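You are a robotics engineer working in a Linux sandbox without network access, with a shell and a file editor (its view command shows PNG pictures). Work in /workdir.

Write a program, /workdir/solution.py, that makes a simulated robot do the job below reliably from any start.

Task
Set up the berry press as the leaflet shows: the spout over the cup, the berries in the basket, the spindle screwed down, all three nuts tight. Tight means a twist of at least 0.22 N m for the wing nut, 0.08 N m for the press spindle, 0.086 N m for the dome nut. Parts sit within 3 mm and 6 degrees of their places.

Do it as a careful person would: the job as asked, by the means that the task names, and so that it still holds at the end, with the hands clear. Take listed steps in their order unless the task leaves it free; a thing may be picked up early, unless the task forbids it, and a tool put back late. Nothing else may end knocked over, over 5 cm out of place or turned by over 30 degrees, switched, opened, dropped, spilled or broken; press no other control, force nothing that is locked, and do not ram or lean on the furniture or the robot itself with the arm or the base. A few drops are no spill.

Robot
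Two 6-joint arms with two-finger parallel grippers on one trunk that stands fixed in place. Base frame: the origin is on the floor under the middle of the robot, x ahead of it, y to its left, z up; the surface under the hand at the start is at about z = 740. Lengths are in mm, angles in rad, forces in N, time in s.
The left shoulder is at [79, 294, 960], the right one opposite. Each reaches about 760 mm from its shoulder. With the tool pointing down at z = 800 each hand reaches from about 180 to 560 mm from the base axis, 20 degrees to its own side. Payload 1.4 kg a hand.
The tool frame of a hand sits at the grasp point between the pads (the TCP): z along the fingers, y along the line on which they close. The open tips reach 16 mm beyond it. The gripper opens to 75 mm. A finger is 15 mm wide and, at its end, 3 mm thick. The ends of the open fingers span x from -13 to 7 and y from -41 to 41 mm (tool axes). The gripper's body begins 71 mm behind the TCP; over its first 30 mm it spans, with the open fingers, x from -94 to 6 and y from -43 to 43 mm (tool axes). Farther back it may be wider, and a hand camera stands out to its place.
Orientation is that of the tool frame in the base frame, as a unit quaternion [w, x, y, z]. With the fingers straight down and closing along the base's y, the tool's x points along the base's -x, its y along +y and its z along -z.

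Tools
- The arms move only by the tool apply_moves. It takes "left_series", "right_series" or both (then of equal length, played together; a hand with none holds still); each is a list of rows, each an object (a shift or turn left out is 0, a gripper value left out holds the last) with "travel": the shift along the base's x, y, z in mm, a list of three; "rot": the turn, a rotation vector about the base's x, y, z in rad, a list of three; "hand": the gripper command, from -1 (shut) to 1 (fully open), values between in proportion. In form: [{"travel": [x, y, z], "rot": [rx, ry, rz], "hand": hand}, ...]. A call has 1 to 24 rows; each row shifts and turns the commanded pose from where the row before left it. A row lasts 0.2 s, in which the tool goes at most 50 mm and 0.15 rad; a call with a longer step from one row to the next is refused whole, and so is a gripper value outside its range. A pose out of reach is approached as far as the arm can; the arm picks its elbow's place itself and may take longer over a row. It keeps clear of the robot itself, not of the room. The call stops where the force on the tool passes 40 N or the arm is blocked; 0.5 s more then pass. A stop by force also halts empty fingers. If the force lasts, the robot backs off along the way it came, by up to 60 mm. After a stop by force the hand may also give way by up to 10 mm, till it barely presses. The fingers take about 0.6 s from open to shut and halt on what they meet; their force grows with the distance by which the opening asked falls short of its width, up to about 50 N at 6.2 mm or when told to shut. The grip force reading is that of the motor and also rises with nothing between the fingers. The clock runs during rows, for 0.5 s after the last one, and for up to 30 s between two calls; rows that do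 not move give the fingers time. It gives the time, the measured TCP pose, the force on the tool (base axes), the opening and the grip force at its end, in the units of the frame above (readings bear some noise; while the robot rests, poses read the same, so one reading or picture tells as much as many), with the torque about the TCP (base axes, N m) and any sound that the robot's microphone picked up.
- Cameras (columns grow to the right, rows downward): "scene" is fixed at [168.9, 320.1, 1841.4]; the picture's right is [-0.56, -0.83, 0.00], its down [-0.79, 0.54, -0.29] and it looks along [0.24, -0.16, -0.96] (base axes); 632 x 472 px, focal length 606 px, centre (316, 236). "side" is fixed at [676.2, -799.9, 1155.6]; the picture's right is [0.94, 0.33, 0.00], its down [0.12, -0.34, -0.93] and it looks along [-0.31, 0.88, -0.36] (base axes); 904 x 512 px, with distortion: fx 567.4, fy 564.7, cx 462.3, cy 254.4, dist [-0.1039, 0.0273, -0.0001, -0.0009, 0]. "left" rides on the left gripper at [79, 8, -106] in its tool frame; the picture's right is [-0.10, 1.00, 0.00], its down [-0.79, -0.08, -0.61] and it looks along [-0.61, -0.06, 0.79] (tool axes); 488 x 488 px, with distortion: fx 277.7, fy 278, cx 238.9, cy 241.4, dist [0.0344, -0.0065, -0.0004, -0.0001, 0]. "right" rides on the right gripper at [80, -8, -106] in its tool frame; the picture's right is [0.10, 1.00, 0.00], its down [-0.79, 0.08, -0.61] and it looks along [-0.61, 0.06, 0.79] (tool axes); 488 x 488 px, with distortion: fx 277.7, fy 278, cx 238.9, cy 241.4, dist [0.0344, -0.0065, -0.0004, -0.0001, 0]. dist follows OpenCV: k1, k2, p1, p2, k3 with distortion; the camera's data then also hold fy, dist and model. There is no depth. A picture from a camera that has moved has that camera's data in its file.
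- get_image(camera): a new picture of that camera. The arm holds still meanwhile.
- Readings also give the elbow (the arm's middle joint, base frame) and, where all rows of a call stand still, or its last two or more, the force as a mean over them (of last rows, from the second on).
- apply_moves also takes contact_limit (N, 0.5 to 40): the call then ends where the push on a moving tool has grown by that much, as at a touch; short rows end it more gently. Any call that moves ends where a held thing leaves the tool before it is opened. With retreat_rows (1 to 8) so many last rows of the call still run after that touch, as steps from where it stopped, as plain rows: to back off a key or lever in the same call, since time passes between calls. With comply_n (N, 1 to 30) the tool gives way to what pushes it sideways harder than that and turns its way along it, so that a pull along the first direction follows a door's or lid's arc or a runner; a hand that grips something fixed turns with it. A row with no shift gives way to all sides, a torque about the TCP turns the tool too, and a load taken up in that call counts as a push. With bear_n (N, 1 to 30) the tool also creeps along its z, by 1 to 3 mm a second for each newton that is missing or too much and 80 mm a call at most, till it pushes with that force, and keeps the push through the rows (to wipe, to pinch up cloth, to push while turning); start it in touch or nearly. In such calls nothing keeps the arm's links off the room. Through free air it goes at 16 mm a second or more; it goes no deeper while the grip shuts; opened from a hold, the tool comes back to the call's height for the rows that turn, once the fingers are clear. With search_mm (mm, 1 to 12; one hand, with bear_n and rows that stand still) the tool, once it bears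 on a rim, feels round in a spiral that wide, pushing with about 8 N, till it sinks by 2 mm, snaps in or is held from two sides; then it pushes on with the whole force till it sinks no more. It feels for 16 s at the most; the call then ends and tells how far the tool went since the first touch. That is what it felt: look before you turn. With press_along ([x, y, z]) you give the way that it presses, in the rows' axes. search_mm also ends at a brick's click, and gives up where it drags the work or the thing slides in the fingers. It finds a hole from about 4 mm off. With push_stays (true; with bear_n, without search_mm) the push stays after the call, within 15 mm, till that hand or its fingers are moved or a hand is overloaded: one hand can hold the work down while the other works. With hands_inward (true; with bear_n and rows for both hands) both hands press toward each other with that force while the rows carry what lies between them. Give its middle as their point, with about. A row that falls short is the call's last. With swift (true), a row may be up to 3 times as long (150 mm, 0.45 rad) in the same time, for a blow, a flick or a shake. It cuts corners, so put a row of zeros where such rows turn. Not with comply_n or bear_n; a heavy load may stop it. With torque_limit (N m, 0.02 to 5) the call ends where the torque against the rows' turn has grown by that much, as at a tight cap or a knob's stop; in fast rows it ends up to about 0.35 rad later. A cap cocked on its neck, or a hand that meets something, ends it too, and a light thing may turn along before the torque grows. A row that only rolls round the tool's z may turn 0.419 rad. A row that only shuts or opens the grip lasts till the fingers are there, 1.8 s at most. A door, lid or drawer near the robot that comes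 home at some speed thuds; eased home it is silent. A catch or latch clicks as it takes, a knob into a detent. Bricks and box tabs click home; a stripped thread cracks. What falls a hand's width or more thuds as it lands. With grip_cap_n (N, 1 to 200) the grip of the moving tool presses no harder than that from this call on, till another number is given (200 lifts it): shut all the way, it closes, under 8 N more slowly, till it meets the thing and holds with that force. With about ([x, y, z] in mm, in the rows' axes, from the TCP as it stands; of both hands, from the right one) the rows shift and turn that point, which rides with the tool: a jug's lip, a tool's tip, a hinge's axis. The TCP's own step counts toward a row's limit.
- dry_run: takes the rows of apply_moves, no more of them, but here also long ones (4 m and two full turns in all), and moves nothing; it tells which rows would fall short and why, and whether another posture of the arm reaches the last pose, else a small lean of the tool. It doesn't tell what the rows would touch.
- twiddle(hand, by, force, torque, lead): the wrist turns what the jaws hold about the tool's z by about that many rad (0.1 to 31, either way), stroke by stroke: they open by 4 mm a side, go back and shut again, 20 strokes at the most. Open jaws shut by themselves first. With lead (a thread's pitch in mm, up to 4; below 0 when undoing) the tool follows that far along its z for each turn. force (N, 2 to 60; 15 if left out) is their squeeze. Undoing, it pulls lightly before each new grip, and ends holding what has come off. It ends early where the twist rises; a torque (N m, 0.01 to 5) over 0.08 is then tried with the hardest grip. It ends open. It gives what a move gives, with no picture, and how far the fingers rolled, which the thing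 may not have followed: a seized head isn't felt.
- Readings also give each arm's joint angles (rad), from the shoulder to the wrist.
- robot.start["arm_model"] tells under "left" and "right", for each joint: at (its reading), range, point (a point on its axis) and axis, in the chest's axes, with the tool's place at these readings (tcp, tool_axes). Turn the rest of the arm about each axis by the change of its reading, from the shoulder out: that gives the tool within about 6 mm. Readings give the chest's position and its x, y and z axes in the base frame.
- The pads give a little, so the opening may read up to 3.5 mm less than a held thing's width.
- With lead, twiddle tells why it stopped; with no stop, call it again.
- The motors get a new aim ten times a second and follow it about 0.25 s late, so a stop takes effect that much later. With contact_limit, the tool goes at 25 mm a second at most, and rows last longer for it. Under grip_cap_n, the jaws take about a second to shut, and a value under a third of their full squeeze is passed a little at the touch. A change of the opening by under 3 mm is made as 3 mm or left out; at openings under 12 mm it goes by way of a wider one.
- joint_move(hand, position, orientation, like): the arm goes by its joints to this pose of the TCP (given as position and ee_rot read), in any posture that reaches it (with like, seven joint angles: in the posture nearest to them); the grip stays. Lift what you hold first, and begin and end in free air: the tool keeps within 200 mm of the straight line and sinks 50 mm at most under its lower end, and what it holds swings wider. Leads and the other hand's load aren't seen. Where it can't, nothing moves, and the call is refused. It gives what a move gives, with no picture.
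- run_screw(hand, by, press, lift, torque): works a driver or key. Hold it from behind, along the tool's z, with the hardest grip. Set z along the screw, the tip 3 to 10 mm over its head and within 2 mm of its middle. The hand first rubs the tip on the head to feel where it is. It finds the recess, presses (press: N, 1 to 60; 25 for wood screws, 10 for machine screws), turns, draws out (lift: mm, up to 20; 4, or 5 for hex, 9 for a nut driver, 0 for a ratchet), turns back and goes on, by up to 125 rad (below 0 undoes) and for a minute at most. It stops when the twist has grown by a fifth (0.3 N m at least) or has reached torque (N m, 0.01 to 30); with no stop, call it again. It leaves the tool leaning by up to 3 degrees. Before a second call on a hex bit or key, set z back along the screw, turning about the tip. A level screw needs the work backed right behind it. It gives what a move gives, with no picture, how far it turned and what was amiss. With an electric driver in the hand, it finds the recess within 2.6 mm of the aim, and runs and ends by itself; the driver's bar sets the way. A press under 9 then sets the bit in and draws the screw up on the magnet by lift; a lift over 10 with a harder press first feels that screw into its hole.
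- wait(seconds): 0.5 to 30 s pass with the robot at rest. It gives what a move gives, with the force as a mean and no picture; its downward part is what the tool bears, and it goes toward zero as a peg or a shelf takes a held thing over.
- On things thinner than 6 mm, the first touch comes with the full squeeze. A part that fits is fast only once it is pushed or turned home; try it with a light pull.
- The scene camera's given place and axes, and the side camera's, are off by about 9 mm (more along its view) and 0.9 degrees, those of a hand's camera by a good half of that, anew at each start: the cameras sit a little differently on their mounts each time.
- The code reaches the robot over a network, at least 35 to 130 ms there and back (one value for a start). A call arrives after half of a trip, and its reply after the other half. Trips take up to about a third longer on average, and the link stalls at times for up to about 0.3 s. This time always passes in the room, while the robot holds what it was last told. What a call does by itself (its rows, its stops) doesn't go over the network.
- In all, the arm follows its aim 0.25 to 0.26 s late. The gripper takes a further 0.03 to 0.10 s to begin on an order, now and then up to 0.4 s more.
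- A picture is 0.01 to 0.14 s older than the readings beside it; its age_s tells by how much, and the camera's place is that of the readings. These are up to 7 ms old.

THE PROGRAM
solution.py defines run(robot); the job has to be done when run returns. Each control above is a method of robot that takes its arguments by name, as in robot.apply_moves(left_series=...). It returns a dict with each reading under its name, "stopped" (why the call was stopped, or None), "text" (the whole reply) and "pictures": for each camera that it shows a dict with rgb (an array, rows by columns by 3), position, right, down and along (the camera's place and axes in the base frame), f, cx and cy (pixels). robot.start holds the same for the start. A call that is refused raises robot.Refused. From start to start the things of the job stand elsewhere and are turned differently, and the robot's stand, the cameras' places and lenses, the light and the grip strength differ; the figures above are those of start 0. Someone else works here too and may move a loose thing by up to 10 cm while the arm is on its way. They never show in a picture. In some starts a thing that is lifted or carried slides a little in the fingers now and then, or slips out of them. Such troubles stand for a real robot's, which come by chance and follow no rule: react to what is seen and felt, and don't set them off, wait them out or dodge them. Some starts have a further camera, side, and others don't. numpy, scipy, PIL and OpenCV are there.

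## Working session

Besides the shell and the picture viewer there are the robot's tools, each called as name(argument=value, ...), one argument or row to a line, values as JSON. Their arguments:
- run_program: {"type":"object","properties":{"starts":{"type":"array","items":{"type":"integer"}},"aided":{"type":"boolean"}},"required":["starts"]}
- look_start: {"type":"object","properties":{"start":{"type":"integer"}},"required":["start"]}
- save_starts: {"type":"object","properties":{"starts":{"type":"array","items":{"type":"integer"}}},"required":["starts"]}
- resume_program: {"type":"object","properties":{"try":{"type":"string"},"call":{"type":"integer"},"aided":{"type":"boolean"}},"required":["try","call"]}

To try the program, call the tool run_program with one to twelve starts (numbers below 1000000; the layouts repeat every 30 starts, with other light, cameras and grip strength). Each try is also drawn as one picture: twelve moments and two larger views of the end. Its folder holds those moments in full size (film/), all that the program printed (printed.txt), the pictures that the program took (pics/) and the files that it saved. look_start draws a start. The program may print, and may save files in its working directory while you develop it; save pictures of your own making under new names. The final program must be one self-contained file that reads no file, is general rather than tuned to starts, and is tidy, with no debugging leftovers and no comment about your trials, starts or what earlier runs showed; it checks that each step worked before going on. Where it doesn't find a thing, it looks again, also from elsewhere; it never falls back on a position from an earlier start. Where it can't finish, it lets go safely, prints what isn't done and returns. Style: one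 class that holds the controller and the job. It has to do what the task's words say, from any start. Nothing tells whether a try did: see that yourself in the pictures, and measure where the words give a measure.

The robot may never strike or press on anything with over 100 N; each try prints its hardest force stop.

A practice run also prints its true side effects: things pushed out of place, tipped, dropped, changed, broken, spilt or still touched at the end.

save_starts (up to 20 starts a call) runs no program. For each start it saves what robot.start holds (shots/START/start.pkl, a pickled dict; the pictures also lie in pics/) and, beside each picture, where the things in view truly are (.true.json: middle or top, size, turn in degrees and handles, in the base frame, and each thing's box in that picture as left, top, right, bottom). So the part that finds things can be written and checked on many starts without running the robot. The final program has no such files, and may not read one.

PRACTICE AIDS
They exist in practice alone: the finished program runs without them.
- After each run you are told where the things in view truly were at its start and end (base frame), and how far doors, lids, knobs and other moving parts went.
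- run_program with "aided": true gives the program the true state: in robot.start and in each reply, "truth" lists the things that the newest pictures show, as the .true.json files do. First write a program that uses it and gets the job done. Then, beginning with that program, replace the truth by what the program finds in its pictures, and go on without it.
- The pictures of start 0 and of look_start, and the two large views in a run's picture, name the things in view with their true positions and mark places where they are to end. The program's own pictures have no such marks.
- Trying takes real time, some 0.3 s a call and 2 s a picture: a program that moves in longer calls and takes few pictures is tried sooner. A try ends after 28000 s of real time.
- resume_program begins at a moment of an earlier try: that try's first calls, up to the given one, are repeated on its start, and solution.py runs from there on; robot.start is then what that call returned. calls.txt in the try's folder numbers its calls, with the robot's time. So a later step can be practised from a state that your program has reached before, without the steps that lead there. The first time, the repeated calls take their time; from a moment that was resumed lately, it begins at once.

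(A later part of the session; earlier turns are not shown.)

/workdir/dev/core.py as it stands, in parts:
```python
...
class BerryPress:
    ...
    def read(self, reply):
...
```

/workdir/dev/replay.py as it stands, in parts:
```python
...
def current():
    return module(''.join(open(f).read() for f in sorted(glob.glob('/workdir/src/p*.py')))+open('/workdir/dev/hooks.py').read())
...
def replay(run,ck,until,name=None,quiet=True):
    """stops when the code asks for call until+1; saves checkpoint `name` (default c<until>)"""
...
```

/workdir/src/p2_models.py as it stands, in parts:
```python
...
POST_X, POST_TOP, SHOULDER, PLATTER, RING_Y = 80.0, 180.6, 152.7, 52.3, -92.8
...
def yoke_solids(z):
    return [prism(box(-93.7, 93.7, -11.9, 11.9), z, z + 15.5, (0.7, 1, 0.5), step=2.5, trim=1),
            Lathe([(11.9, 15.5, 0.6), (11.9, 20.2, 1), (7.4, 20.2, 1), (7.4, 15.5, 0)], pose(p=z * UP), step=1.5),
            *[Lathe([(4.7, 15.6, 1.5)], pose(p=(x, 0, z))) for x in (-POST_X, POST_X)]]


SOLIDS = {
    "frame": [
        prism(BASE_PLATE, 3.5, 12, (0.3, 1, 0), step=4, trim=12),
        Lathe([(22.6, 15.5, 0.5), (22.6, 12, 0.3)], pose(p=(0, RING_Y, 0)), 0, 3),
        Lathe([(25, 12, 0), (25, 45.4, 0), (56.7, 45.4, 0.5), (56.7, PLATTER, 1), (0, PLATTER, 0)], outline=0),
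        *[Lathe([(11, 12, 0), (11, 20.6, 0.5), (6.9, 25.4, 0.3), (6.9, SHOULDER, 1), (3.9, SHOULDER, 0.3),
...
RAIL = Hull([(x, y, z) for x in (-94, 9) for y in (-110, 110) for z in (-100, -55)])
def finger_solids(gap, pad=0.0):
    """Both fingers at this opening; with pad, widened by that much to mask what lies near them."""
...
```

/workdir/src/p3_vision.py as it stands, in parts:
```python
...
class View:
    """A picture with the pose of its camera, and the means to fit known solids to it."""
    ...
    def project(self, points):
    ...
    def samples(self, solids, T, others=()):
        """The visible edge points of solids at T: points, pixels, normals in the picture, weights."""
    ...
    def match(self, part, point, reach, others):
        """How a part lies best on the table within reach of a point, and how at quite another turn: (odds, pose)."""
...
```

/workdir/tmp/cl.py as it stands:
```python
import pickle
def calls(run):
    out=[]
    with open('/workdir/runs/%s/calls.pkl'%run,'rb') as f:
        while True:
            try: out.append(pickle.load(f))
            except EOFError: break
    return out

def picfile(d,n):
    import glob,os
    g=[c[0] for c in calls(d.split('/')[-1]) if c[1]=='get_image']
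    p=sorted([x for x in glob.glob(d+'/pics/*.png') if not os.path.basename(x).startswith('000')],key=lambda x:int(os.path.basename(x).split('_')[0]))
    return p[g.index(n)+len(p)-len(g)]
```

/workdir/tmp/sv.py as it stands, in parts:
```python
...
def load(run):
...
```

View /workdir/tmp/a.jpg

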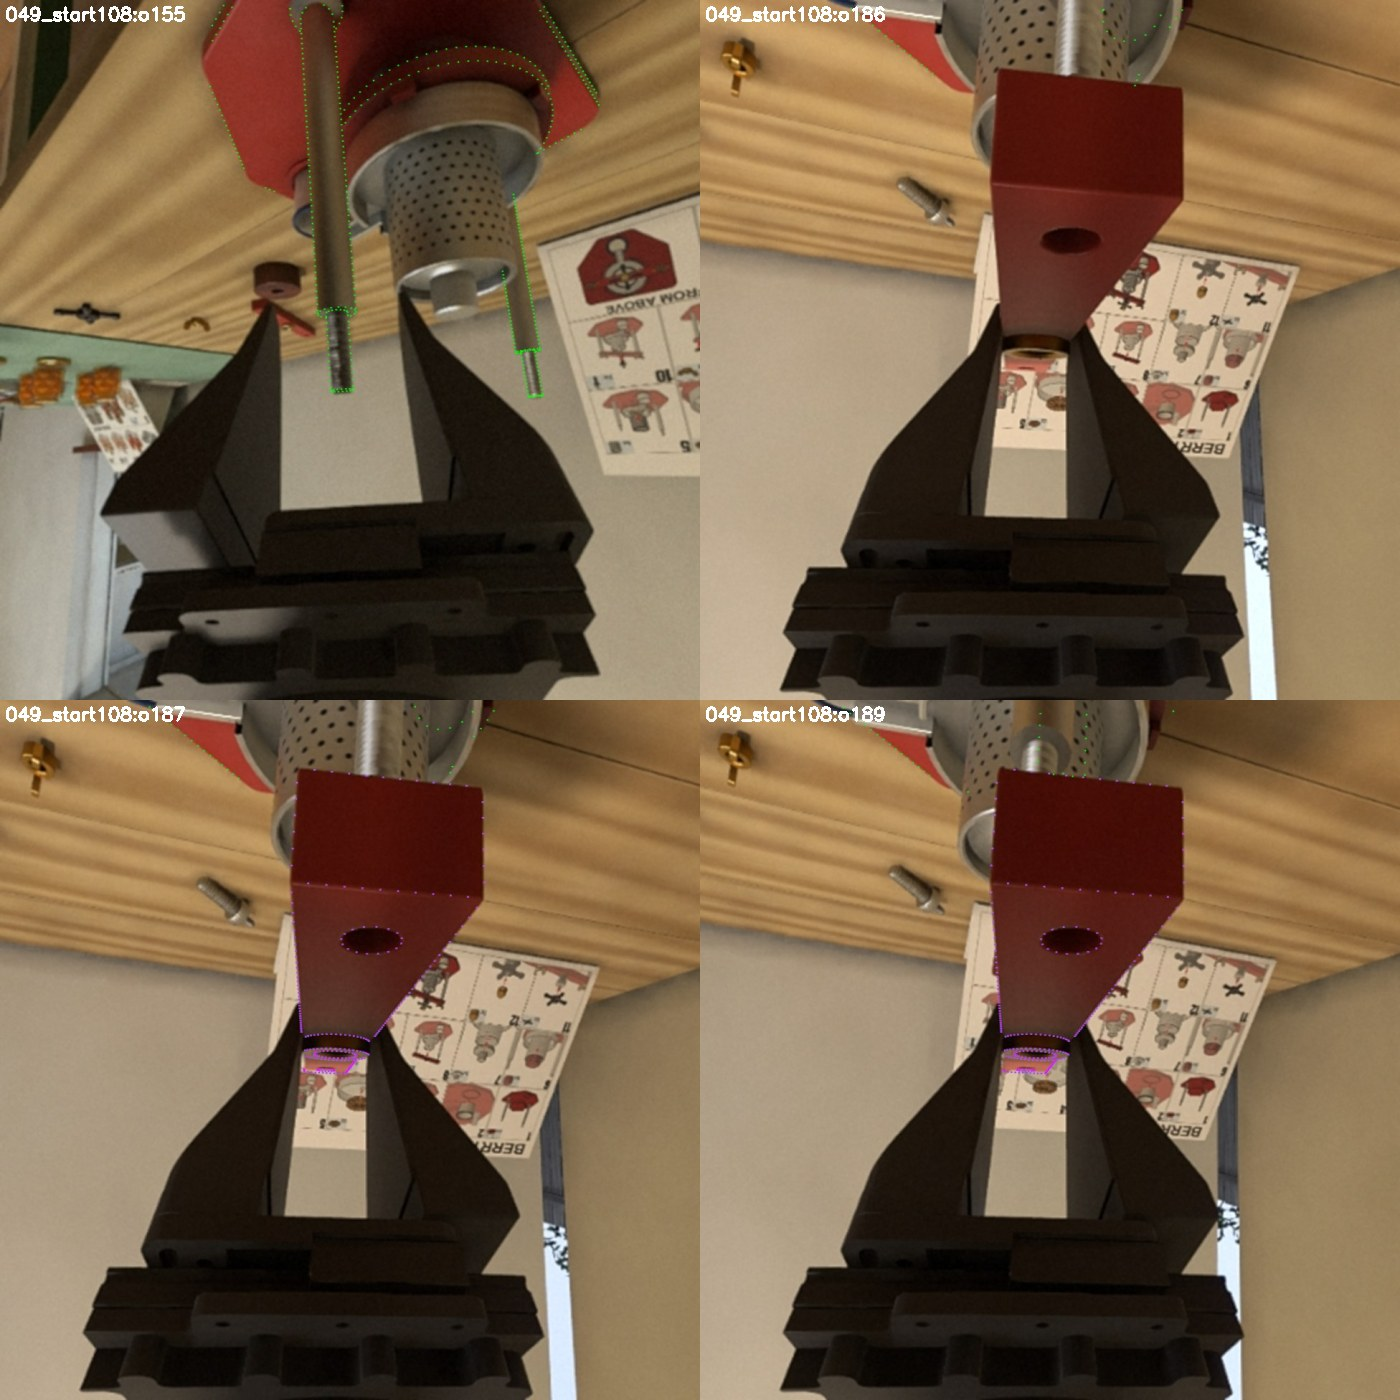

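```bash
cd /workdir && cat dev/recs.py && cat > tmp/t64.py <<'EOF'
exec(open('/workdir/dev/replay.py').read())
M=current(); globals().update({k:v for k,v in M.items() if k[0]!='_'})
import re
pic=pickle.load(open('/workdir/shots/0/start.pkl','rb'))['pictures']['left']
rows=[]
for d in sorted(glob.glob('/workdir/runs/04[89]_*')):
    L=open(d+'/out.txt').read().split('\n')
    for i,l in enumerate(L):
        if l.startswith('PLAN') and ' last ' in l:
            name=l[5:].split(' left')[0].split(' right')[0]; lean=float(l.split('lean')[1].split()[1]); side='left' if ' left ' in l else 'right'
            k=i+1
            while k<len(L) and not L[k].startswith(('PLAN','CHECK','Trouble','SCREW')): k+=1
            seg=L[i:k]; pecks=sum(s.startswith('   work in') for s in seg)
            lu=[n for n,s in enumerate(seg) if s.startswith('   line up')]
            if not lu: continue
            e=seg[lu[-1]-1] if 'ERR' in seg[lu[-1]-1] else seg[lu[-1]-2]
            m=re.match(r'   see (\d+) .*ERR \[(.*?)\]',e)
            if not m: continue
            tag=m.group(1); err=np.array(m.group(2).split(),float)
            with open(d+'/fits/%s.pkl'%tag,'rb') as f: r=pickle.load(f)
            if r['part']!='frame': continue
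            tool,gap=[(t[1],t[2]) for t in r['tools'] if t[0]==side][0]
            v=View(pic,r['cam']); v.blockers.append((finger_solids(gap,1.2)+[RAIL],tool))
            others=[(SOLIDS[n.split()[0]],T) for n,T in r['others'].items() if T is not None and n!='frame']
            sol=SOLIDS['frame']+(yoke_solids(SHOULDER) if 'yoke' not in r['others'] else [])
            pts,px,nr,w=v.samples(sol,r['T'],others)
            G=np.stack([((v.project(pts+0.01*e)-px)*nr).sum(1)*100 for e in np.eye(3)],1)
            c=r['others'][name][:3,3]
            J=np.column_stack([G,np.cross(pts-c,G)]); info=J.T*w@J*0.3+np.diag(1/np.array([10,10,10,.03,.03,.03])**2)
            sd=np.sqrt(np.diag(inv(info)))
            rows.append((w.sum(),name,lean,d[-12:],pecks,err,sd[:3],r['share'],sum('RECAL' in s for s in seg)))
for r in sorted(rows,key=lambda r:r[0])[:60]: print('%.0f'%r[0],*r[1:7],'%.2f'%r[7],r[8])
print(len(rows))
EOF
python3 tmp/t64.py
```

```text
# exec after replay.py + globals().update(M): records(kind) -> recorded fits with views and the true middle in the picture's own frame
def load_fits(f):
    rec=[]
    with open(f,'rb') as fh:
        while True:
            try: rec.append(pickle.load(fh))
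            except EOFError: break
    return rec
def records(kind,runs='04[6-9]',need_frame=True,most=4):
    out=[]
    for d in sorted(glob.glob('/workdir/runs/%s_start*'%runs)):
        run=os.path.basename(d); C={c[0]:c for c in calls(run)}; F=Fake(run); k=0
        for f in sorted(glob.glob(d+'/fits/*.pkl')):
            rec=load_fits(f); n=int(os.path.basename(f)[:4])
            mine=[r for r in rec if r['part'].split()[0]==kind]; fr=[r for r in rec if r['part']=='frame']
            if not mine or n not in F.pics or (need_frame and not fr): continue
            r=mine[0]; cam=C[n][2]['camera']
            if cam=='scene': continue
            tool=[t for t in r['tools'] if t[0]==cam][0]
            if tool[3]!=r['part'] and r['part'] not in r['seated']: continue
            if fr and fr[-1]['share']<0.55: continue
            k+=1
            if k>most and tool[3]: continue
            v=View(loadpic(F.pics[n]),r['cam']); v.blockers.append((finger_solids(tool[2],1.2)+[RAIL],tool[1]))
            others=[(SOLIDS[name.split()[0]],T) for name,T in r['others'].items() if T is not None and name!=r['part'] and name in ['frame']+r['seated']]
            tr=C[n][3].get('truth') or []; true=None
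            tf=truth_spots(tr).get('frame'); tc=[t for t in tr if NAMES.get(t['name'])==kind]
            if fr and tf is not None and tc:
                seen=r['cam']@inv(fr[-1]['cam'])@fr[-1]['T']
                yaw=tf[2]+wrap(yaw_of(seen)-tf[2]).clip(-.009,.009)
                true=min((apply(seen@inv(flat(tf[0],tf[1],yaw)),t['centre']) for t in tc),key=lambda p:norm(p-r['T'][:3,3]))
            out.append(dict(run=run,n=n,view=v,T=r['T'],share=r['share'],others=others,true=true,held=bool(tool[3]),tilt=tc[0]['tilt'] if tc else 0,size=tc[0]['size'] if tc else None))
    return out
3 yoke 52.0 049_start106 4 [5.17 1.95 0.12] [9.99 7.79 8.16] 0.00 0
4 yoke 35.0 049_start110 5 [  5.63 -11.37   9.  ] [9.97 7.77 8.4 ] 0.00 4
6 yoke 42.0 049_start103 3 [2.67 1.45 5.45] [8.14 9.71 8.3 ] 0.00 1
19 yoke 35.0 /048_start91 13 [1.4  6.09 0.31] [4.55 5.16 4.11] 0.67 2
21 yoke 48.0 049_start109 1 [1.55 0.12 3.72] [1.28 2.29 1.36] 0.74 0
27 yoke 35.0 /048_start95 2 [-0.83  1.71  4.82] [3.26 1.86 4.2 ] 0.66 1
31 yoke 42.0 049_start108 13 [24.72 -2.38 -3.61] [1.65 1.55 1.67] 0.58 6
32 yoke 42.0 /048_start87 1 [-0.27 -1.27  2.46] [1.83 1.57 1.98] 0.73 1
35 yoke 25.0 /048_start89 2 [1.95 1.26 0.76] [2.25 3.03 5.55] 0.61 0
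43 cup 35.0 049_start103 1 [ 0.09 -0.39  0.75] [1.84 2.67 1.68] 0.73 0
51 yoke 25.0 /048_start88 1 [ 0.46 -0.83  0.63] [1.78 2.35 1.37] 0.77 0
52 yoke 35.0 /048_start97 1 [-0.58 -0.19  0.61] [0.83 1.44 1.42] 0.71 2
67 yoke 15.0 049_start105 1 [0.28 0.39 1.08] [1.16 1.77 1.33] 0.61 0
71 yoke 15.0 /048_start84 1 [0.35 1.3  0.88] [1.83 1.11 1.5 ] 0.54 0
76 cup 25.0 049_start109 1 [0.63 0.12 2.16] [1.12 0.79 0.46] 0.67 0
78 cup 25.0 049_start107 1 [ 1.68 -1.26  0.74] [0.86 0.67 0.42] 0.60 0
78 yoke 15.0 048_start100 1 [-0.17 -1.02  0.97] [1.72 1.09 1.52] 0.62 0
81 yoke 15.0 049_start113 1 [-0.85  2.14  1.09] [1.38 1.08 1.2 ] 0.68 0
83 cup 25.0 /048_start86 13 [-1.9   0.94  2.89] [0.58 0.87 0.38] 0.63 0
84 pan 35.0 049_start112 1 [-0.02  0.7   0.94] [0.31 0.14 0.36] 0.68 0
84 cup 15.0 /048_start97 13 [-0.96  1.07  1.6 ] [0.37 0.43 0.37] 0.66 0
84 cup 15.0 048_start100 2 [0.23 2.45 3.45] [0.48 0.42 0.4 ] 0.67 0
84 yoke 15.0 049_start107 1 [0.47 0.48 1.81] [1.49 1.12 1.06] 0.67 0
85 pan 35.0 049_start111 1 [0.06 0.05 0.82] [0.14 0.29 0.3 ] 0.75 0
86 cup 15.0 /048_start87 2 [1.02 0.07 1.02] [0.49 0.43 0.36] 0.62 0
87 cup 15.0 049_start108 1 [ 0.75 -0.61  1.66] [0.37 0.44 0.38] 0.66 0
88 cup 15.0 /048_start97 13 [-0.96 -0.44  1.38] [0.41 0.42 0.39] 0.73 0
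89 yoke 15.0 049_start111 1 [ 0.04 -0.12  0.85] [1.05 1.19 0.84] 0.77 0
90 cup 15.0 049_start111 1 [ 0.9  -1.11  0.8 ] [0.38 0.44 0.38] 0.75 1
92 yoke 15.0 /048_start99 1 [1.05 1.35 0.69] [1.2  1.11 0.88] 0.67 0
96 cup -0.0 /048_start85 1 [ 0.18 -0.86  0.3 ] [0.28 0.28 0.35] 0.66 0
97 yoke 15.0 /048_start91 13 [-2.59  2.32  0.21] [1.42 0.97 0.85] 0.64 1
97 yoke 15.0 049_start102 4 [ 1.39 -0.15  0.87] [1.31 1.08 0.86] 0.70 0
99 cup -0.0 /048_start95 1 [ 0.17 -0.6   0.01] [0.28 0.25 0.31] 0.76 0
102 cup -0.0 /048_start88 1 [ 0.56 -0.8  -0.18] [0.17 0.3  0.32] 0.69 0
106 cup 15.0 /048_start86 13 [-1.48 -0.09  3.94] [0.23 0.41 0.29] 0.58 0
107 yoke 15.0 049_start104 1 [-0.12 -0.65  0.06] [1.47 0.96 0.88] 0.61 0
108 yoke 15.0 /048_start86 1 [-0.09  2.27  1.3 ] [0.56 0.41 1.03] 0.54 0
111 yoke 35.0 049_start112 1 [ 0.85 -0.53  1.35] [0.57 0.55 0.66] 0.57 0
116 pan 35.0 049_start104 1 [-0.34  0.04  1.  ] [0.34 0.16 0.31] 0.73 0
117 cup -0.0 /048_start86 1 [ 0.14 -1.09  2.16] [0.16 0.29 0.31] 0.63 0
122 pan 35.0 049_start102 1 [ 0.32 -0.39  0.42] [0.29 0.14 0.3 ] 0.74 0
123 pan 35.0 /048_start89 1 [0.06 0.19 0.41] [0.28 0.11 0.25] 0.69 0
124 pan 25.0 049_start107 1 [ 0.48 -0.73  1.49] [0.33 0.18 0.6 ] 0.74 0
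129 cup 15.0 049_start102 1 [ 0.85 -0.55  1.48] [0.2  0.27 0.37] 0.62 0
129 pan 25.0 048_start100 1 [0.35 0.91 0.51] [0.2  0.22 0.55] 0.76 0
131 cup 15.0 /048_start99 1 [ 1.79 -1.54 -0.7 ] [0.23 0.19 0.37] 0.71 0
133 plate 42.0 /048_start89 4 [1.05 3.31 6.5 ] [0.18 0.1  0.19] 0.36 1
135 pan 25.0 049_start105 1 [0.84 0.33 0.92] [0.21 0.12 0.45] 0.73 0
138 pan 25.0 049_start110 3 [-0.37 -1.71 -1.47] [0.25 0.33 0.6 ] 0.74 0
138 cup 15.0 049_start112 1 [0.14 0.13 1.28] [0.18 0.23 0.35] 0.66 0
140 cup 15.0 /048_start91 1 [ 0.66 -1.06  2.31] [0.24 0.21 0.39] 0.60 0
141 cup 15.0 049_start110 1 [1.6  0.24 1.96] [0.22 0.24 0.38] 0.62 1
142 cup 15.0 049_start106 1 [ 0.15 -2.71 -1.05] [0.24 0.24 0.38] 0.68 0
144 plate 35.0 049_start111 1 [ 1.04  0.14 -0.11] [0.22 0.19 0.26] 0.63 0
149 cup 15.0 049_start105 1 [ 0.63 -1.59  0.89] [0.23 0.21 0.35] 0.71 0
149 cup 15.0 049_start104 2 [0.87 1.12 1.82] [0.24 0.26 0.36] 0.60 0
150 yoke 52.0 /048_start85 2 [-0.65  0.86  0.4 ] [0.49 0.82 0.41] 0.55 0
152 cup 15.0 048_start101 1 [-1.86 -0.4   3.33] [0.26 0.26 0.39] 0.63 0
156 cup 15.0 049_start113 1 [ 0.81 -1.6  -1.22] [0.24 0.24 0.38] 0.70 0
222
```

```bash
cd /workdir && cat src/pa_survey.py; sed -n 196,212p runs/049_start111/out.txt | cut -c1-190; sed -n 440,484p runs/049_start111/out.txt | cut -c1-190
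```

```text
    # ------------------------------------------------------------ finding things

    def finds(self, view, parts, others):
        """What a picture shows of these parts, no two in one place: (odds, weight of the evidence, kind, pose)."""
        grid = grid_of(self.table, *TABLE_HALF + 10, 3)
        contrast, matches = contrasts(view.tints(grid)), []
        for kind in {part.kind: None for part in parts}:
            alike = [part for part in parts if part.kind == kind]
            part = min(alike, key=lambda part: part.trust)
            points = [np.append(each.spot[:2], TABLE) for each in alike
                      if each.spot is not None and view.shown(each, self.pose_of(each), others) > 0.3]
            reaches = [0.4 * part.radius + 28] * len(points)
            for point in view.blobs(part, grid, contrast, others) if part.trust < SURE else ():
                if all(norm((point - each)[:2]) > 0.3 * part.radius + 15 for each in points):
                    points.append(point)
                    reaches.append(0.6 * part.radius + (30 if kind == "basket" else 8))
            missing = len(alike)
            for point, reach in zip(points, reaches):
                found = view.match(part, point, reach, others) if missing else []
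                matches += [(odds, part, T) for odds, T in found if odds > -4]
                missing -= any(odds > 6 for odds, _ in found)
        matches.sort(key=lambda match: -match[0])
        outlines = [cv2.convexHull(view.project(apply(T, part.cloud)).astype(np.float32)) for _, part, T in matches]
        free, finds = np.ones(len(matches), bool), []
        for i, (odds, part, T) in enumerate(matches):
            if not free[i] or odds < -1.5:
                continue
            lead = odds + 2
            for k, (rival, other, place) in enumerate(matches):
                shared = cv2.intersectConvexConvex(outlines[i], outlines[k])[0]
                if free[k] and shared > 0.4 * min(cv2.contourArea(outlines[i]), cv2.contourArea(outlines[k])):
                    free[k] = False
                    if other is not part or abs(wrap(offset(place, T)[5], 2 * PI / part.yaws)) > 0.3:
                        lead = min(lead, 2 * (odds - rival))
            sharp = min(1, max(1.3, part.radius / 40) / view.grain(T[:3, 3])) * view.shown(part, T, others)
            finds.append((odds, min(lead, 5) * sharp ** 2 + 0.02 * (odds + 2), part.kind, T))
        return finds

    def scan(self, view, arm=None, parts=None):
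        """Notes what a picture shows of the things on the table."""
        loads = [each.load for each in self.arms if each.load]
        loose = [part for part in parts or self.parts.values() if part.seat is None and part not in loads]
        others = [(part.solids, self.pose_of(part)) for part in self.standing(loose) + loads]
        for kinds in ROUNDS:
            group, eye = [part for part in loose if part.kind in kinds], inv(view.T)
            screens = {part: self.pose_of(part) for part in group if part.top > 100 and part.spot is not None}
            for odds, weight, kind, T in self.finds(view, group, others) if group else ():
                T = view.T @ eye @ T
                alike = [part for part in group if part.kind == kind]
                same = [part for part in alike if part.spot is not None and norm(
                    (part.spot_at(T) - part.spot) * (1, 1, 100)) < 20 + 0.1 * part.radius + 10 * view.grain(T[:3, 3])]
                part = max(same, key=lambda part: part.trust) if same else min(alike, key=lambda part: part.trust, default=None)
                dbg("   find", kind, "%.1f" % weight, part and part.name, "same" * len(same), T[:2, 3])
                if part is None or not same and weight < part.trust:
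                    continue
                group = [each for each in group if each is not part]
                if not same or part.trust < min(weight, 1):
                    part.spot, part.trust = part.spot_at(T), part.trust * bool(same)
                    self.unsettle(part, 25, 0.15)
                part.trust += weight if arm else min(weight, 1.5)
                if odds > 2 or part.top > 100:
                    screens[part] = T
                if arm and weight > 0.5 and part.name != "leaflet":
                    before = inv(view.T)
                    self.sight(arm, view, part, flat(*part.spot_at(T), (T @ inv(part.rest))[2, 3]) @ part.rest)
                    screens = {each: view.T @ before @ place for each, place in screens.items()}
            others += [(part.solids, T) for part, T in screens.items()]

    @staticmethod
    def prospects(cameras, points):
        """How likely each of these hand cameras is to make out a thing at each of the points."""
        rays = points - cameras[:, None, :3, 3]
        x, y, z = np.moveaxis(rays @ cameras[:, :3, :3], -1, 0)
        beside_fingers = (np.abs(x) < 0.72 * z) & (y < -0.12 * z) | (np.abs(x) < 0.15 * z) & (y < 0.35 * z)
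        distance = norm(rays, axis=2)
        near = np.minimum(np.minimum(distance / 220, 320 / distance), 0.92) ** 1.5
        return (beside_fingers & (y > -0.72 * z)) * near * np.sqrt(np.abs(rays[..., 2]) / distance)

    def go_look(self, points, chances, eyes, arms=None):
        """Takes a hand to where it is likeliest to see a thing that has these chances to be at the points.

        It keeps away from the earlier places of the camera in eyes, and adds the new one.
        Returns the arm, and how well it sees each point.
        """
        tall = [part for part in self.standing() if part.top > 100]
        lowest = TABLE + (90 if len(tall) == 2 else 240)
        likely = np.argsort(-chances)[:300] if np.sort(chances)[-300:].sum() > 0.8 * chances.sum() else slice(0, None, 4)
        options = []
        for arm in arms or self.arms:
            tools = arm.views[arm.views[:, 2, 3] > lowest]
            cameras = tools @ arm.mount
            fresh = np.prod([1 - 0.9 * np.exp(-(norm(cameras[:, :3, 3] - eye, axis=1) / 120) ** 2) for eye in eyes], 0)
            fresh = fresh * (1 - norm(tools[:, :3, 3] - arm.tool()[:3, 3], axis=1) / 3000) * np.exp(-arm.wariness(tools))
            options += zip(self.prospects(cameras, points[likely]) @ chances[likely] * fresh, fresh, [arm] * len(tools), tools)
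        best = (0,)
        for hope, fresh, arm, T in sorted(options, key=lambda option: -option[0]):
            if hope < 1.15 * best[0] or hope == 0:
                break
            if self.room(arm, [arm.solve(T)], 75).min() < 35:
                continue
            eye = apply(T, arm.mount[:3, 3])
            shown = self.prospects((T @ arm.mount)[None], points)[0] * ~ROBOT.hides(points, eye)
            for part in tall:
                back = inv(self.pose_of(part))
                local = apply(back, points)
                shown *= ~hidden(part.solids, local, apply(back, eye)) | (norm(local, axis=1).max() < part.size)
            best = max(best, (shown[likely] @ chances[likely] * fresh, arm, T, shown, eye), key=lambda option: option[0])
        if len(best) == 1:
            raise Trouble("no hand can look there")
        _, arm, T, shown, eye = best
        eyes.append(eye)
        self.make_way(arm)
        arm.tried.append(T)
        self.travel(arm, T, None if arm.load else 75)
        arm.tried.pop()
        return arm, shown

    def locate(self, parts, looks):
        """Looks from place after place till these parts are surely found."""
        points = grid_of(shifted(self.table, 12 * UP), *TABLE_HALF - 15, 20).reshape(-1, 3)
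        unseen, eyes = 1.0 * (self.clearance(np.c_[points, 0 * points[:, 0]], self.parts.values()) > 0), []
        for _ in range(looks):
            chances = 0
            for part in parts:
                if part.trust < (1 if part.name == "leaflet" else SURE):
                    chances += unseen / len(points) * (1 if part.spot is None else 0.2)
                    if part.spot is not None:
                        variance = self.covariance[part.slot, part.slot][0, 0] + 400 + 0.2 * part.radius ** 2
                        bell = np.exp(-0.5 * ((points[:, :2] - part.spot[:2]) ** 2).sum(1) / variance)
                        chances += np.sqrt(unseen) * bell / (bell.sum() + 1e-9)
            if not np.any(chances):
                return
            arm, shown = self.go_look(points, chances, eyes)
            dbg("LOOK", arm.name, eyes[-1], self.robot.t, {p.name: round(p.trust, 1) for p in parts if p.trust < SURE})
            self.scan(self.look(arm), arm)
            unseen *= 1 - shown

    def overview(self):
        """Parks both hands, and scans the scene camera's picture."""
        for arm in sorted(self.arms, key=lambda arm: -arm.side * arm.tool()[1, 3]):
            self.park(arm)
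        self.scan(View(self.robot.get_image(camera="scene")["pictures"]["scene"]))

    def survey(self):
        """Finds everything on the table, and calibrates the hands' cameras and the arms on the way."""
        frame = self.frame
        self.scan(View(self.robot.start["pictures"]["scene"]), parts=[frame, self.parts["leaflet"]])
        self.overview()
        for arm in self.arms:
            self.find_mount(arm)
        if frame.trust < 1:
            self.locate([frame], 20)
        if frame.trust < 1:
            raise Trouble("the frame is not found")
        before = frame.spot.copy()
        marks = [(x, 0, z) for x in (-POST_X, POST_X) for z in (20, 160)] + [(0, RING_Y, 15), (0, 0, PLATTER)]
        for arm in self.arms:
            eyes = []
            for _ in range(3):
                self.go_look(apply(self.pose_of(frame), marks), np.ones(len(marks)), eyes, [arm])
                self.scan(self.look(arm), arm, [frame])
            dbg("CAL", arm.errors / DEG, frame.spot)
        error = (frame.spot - before) * (1, 1, 0)
        self.table = shifted(self.table, error)
        for part in self.standing([frame]):
            part.spot += error
        self.locate(list(self.parts.values()), 24)
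        corners = apply(self.table, [(*corner, 0) for corner in (TABLE_HALF - 35) * list(product((-1, 1), repeat=2))])
        self.area = np.vstack([corners[:, :2], *[part.footprint(self.pose_of(part)) for part in self.standing() if part.trust > SURE]])

    def lose(self, part):
        """Notes that a part has left a hand or its seat, and may be anywhere near."""
        T = self.pose_of(part)
        dbg("LOST", part.name, T[:3, 3])
        for arm in self.arms:
            arm.load = None if arm.load is part else arm.load
        part.spot, part.seat, part.trust, part.caught = np.append(T[:2, 3], yaw_of(T)), None, 0, False

    def find_again(self, parts):
        """Looks for parts that aren't where they were thought to be."""
        for part in parts:
            part.trust = 0
            self.unsettle(part, 60, 1)
        self.overview()
        self.locate(parts, 14)
   see 0111 berries share 0.78 chi 0.0 [ 0.5  -0.34  1.11  0.38 -0.29 -0.  ] ERR [ 5.6  -1.47 -0.81] tilt 1
   see 0111 berries share 0.79 chi 0.0 [ 0.29 -0.15  0.09  0.75 -0.61  0.  ] ERR [ 5.28 -1.41 -0.64] tilt 1
   seen [ 1.54 -2.17 42.16 -0.01 -0.3  -0.33]
   see 0114 frame share 0.71 chi 1.6 [ 0.83  1.16  0.73 -0.   -0.1   0.16] 
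   colour 197 [0.43 0.48]
   SEAT berries [  0.     0.     0.     0.     0.   -45.04]
CHECKPOINT berries_done call 114 t 241.0
cpu 77
PLAN plate left last lean 35 35 [0.3  0.2  2.09 0.11 1.57 0.05] 241.0
   pinpoint [(4.8, array([-8.47, -2.71,  0.  ])), (2.5, array([-8.43, -2.73,  0.  ]))]
   see 0117 plate share 0.60 chi 22.3 [ 0.38 -0.69  8.13 -1.15 -0.43 -3.78] 
   touch [-0.3   0.66  0.69]
   !! call 119 apply_moves stopped: stopped in row 2 (left hand): the arm was blocked; the commanded pose is now the measured one
Trouble: the left arm was stopped: stopped in row 2 (left hand): the arm was blocked; the commanded pose is now the measured one
PLAN plate left last lean 35 35 [0.3  0.21 2.09 0.11 1.57 0.05] 258.1
   pinpoint [(5.4, array([ 3.09, -5.55,  0.  ])), (3.2, array([ 3.1 , -5.52,  0.  ]))]
   see 0127 plate share 0.66 chi 13.5 [ 0.07 -0.51  5.86 -0.82 -0.2  -3.29] 
   see 0417 frame share 0.73 chi 4.1 [ 0.67 -1.34 -0.21  0.14  0.12 -0.07] 
   see 0417 wing 2 share 0.36 chi 0.0 [ 0.03  0.03 -0.23  0.06  0.16  0.9 ] ERR [-0.22  1.09  0.85] tilt 0
   SEAT wing 2 [ 0.04  0.02 -0.    0.17  0.   10.56]
CHECKPOINT wing 2_done call 417 t 793.1
cpu 98
PLAN spindle left [361.5  -57.96 746.5 ] lean 42 42 [ 0.9   0.8   1.78 -0.28  1.4  -0.15] 793.1
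   pinpoint [(6.0, array([15.83,  6.87,  0.01])), (4.1, array([11.94,  2.23, -0.  ])), (-0.0, array([16.63, 13.46, -3.06]))]
   see 0419 spindle share 0.62 chi 0.9 [-2.84 -3.04 -1.15 -0.04  0.21 -0.32] 
   !! call 420 apply_moves stopped: stopped in row 7 (left hand): the arm was blocked; the commanded pose is now the measured one
Trouble: the left arm was stopped: stopped in row 7 (left hand): the arm was blocked; the commanded pose is now the measured one
PLAN spindle left [518.5  357.96 746.5 ] lean 25 25 [-0.13  0.72  1.66  0.35  1.85  0.82] 809.7
   pinpoint [(-6.1, array([21.98,  5.92,  0.07])), (-2.3, array([ 36.18, -11.41,   0.28]))]
Trouble: the spindle is not where it was
   !! call 433 apply_moves stopped: stopped in row 5 (left hand): the force on the tool passed its limit at 40 N (the readings are from after the stop); the commanded pose is now the measure
Trouble: the left arm was stopped: stopped in row 5 (left hand): the force on the tool passed its limit at 40 N (the readings are from after the stop); the commanded pose is now the measured
   !! call 436 apply_moves stopped: stopped in row 4 (left hand): the force on the tool passed its limit at 40 N (the readings are from after the stop); the commanded pose is now the measure
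Trouble: the left arm was stopped: stopped in row 4 (left hand): the force on the tool passed its limit at 40 N (the readings are from after the stop); the commanded pose is now the measured
   !! call 439 apply_moves stopped: stopped in row 5 (left hand): the force on the tool passed its limit at 40 N (the readings are from after the stop); the commanded pose is now the measure
Trouble: the left arm was stopped: stopped in row 5 (left hand): the force on the tool passed its limit at 40 N (the readings are from after the stop); the commanded pose is now the measured
   !! call 442 apply_moves stopped: stopped in row 5 (left hand): the force on the tool passed its limit at 40 N (the readings are from after the stop); the commanded pose is now the measure
Trouble: the left arm was stopped: stopped in row 5 (left hand): the force on the tool passed its limit at 40 N (the readings are from after the stop); the commanded pose is now the measured
   find frame 3.7 frame same [408.26 182.48]
   find leaflet 4.8 leaflet same [799.76 368.91]
   find handle 1.7 handle same [ 630.11 -239.15]
   find holder 1.8 holder same [501.6  -57.24]
   find dome 1.8 dome same [ 514.57 -215.45]
   find spindle 1.6 spindle same [623.18 126.84]
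LOOK left [472.78 271.81 984.45] 865.4 {'spindle': 1.5}
   find holder 4.5 holder same [488.61 -37.66]
   see 0454 holder share 0.91 chi 0.5 [ 1.81  1.07 -0.18  0.04 -0.07  0.04] 
   find handle 1.6 handle same [ 630.76 -211.85]
   see 0454 handle share 0.76 chi 1.0 [-2.21 -2.3   1.45 -0.13 -0.09 -0.24] 
   find dome 0.9 dome same [ 513.04 -196.66]
   see 0454 dome share 0.82 chi 0.6 [ 0.33 -1.35  1.35 -0.13 -0.08 -0.02] 
   find spindle 5.1 spindle  [598.13 155.74]
   see 0454 spindle share 0.63 chi 0.1 [-0.65  0.29 -0.35  0.02  0.05 -0.12] 
PLAN spindle left [428.5  357.96 746.5 ] lean -25 -25 [ 0.03  0.89  1.62  0.73  1.9  -1.03] 865.4
   !! call 455 apply_moves stopped: stopped in row 20 (left hand): the arm was blocked; the commanded pose is now the measured one
   SHORT ['left hand out of reach, approached as far as the arm can: row 2 (row 2: joint 3 at its end (1 is at the shoulder); short by 17.0 mm and 0.105 rad)']
Trouble: the left arm was stopped: stopped in row 20 (left hand): the arm was blocked; the commanded pose is now the measured one
   !! call 460 apply_moves stopped: stopped in row 2 (left hand): the arm was blocked; the commanded pose is now the measured one
   !! call 461 apply_moves stopped: stopped in row 1 (left hand): the arm was blocked; the commanded pose is now the measured one
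   !! call 462 apply_moves stopped: stopped in row 2 (left hand): the arm was blocked; the commanded pose is now the measured one
Trouble: the left arm was stopped: stopped in row 2 (left hand): the arm was blocked; the commanded pose is now the measured one
Not done: spindle, handle, dome (8 tries failed).
```

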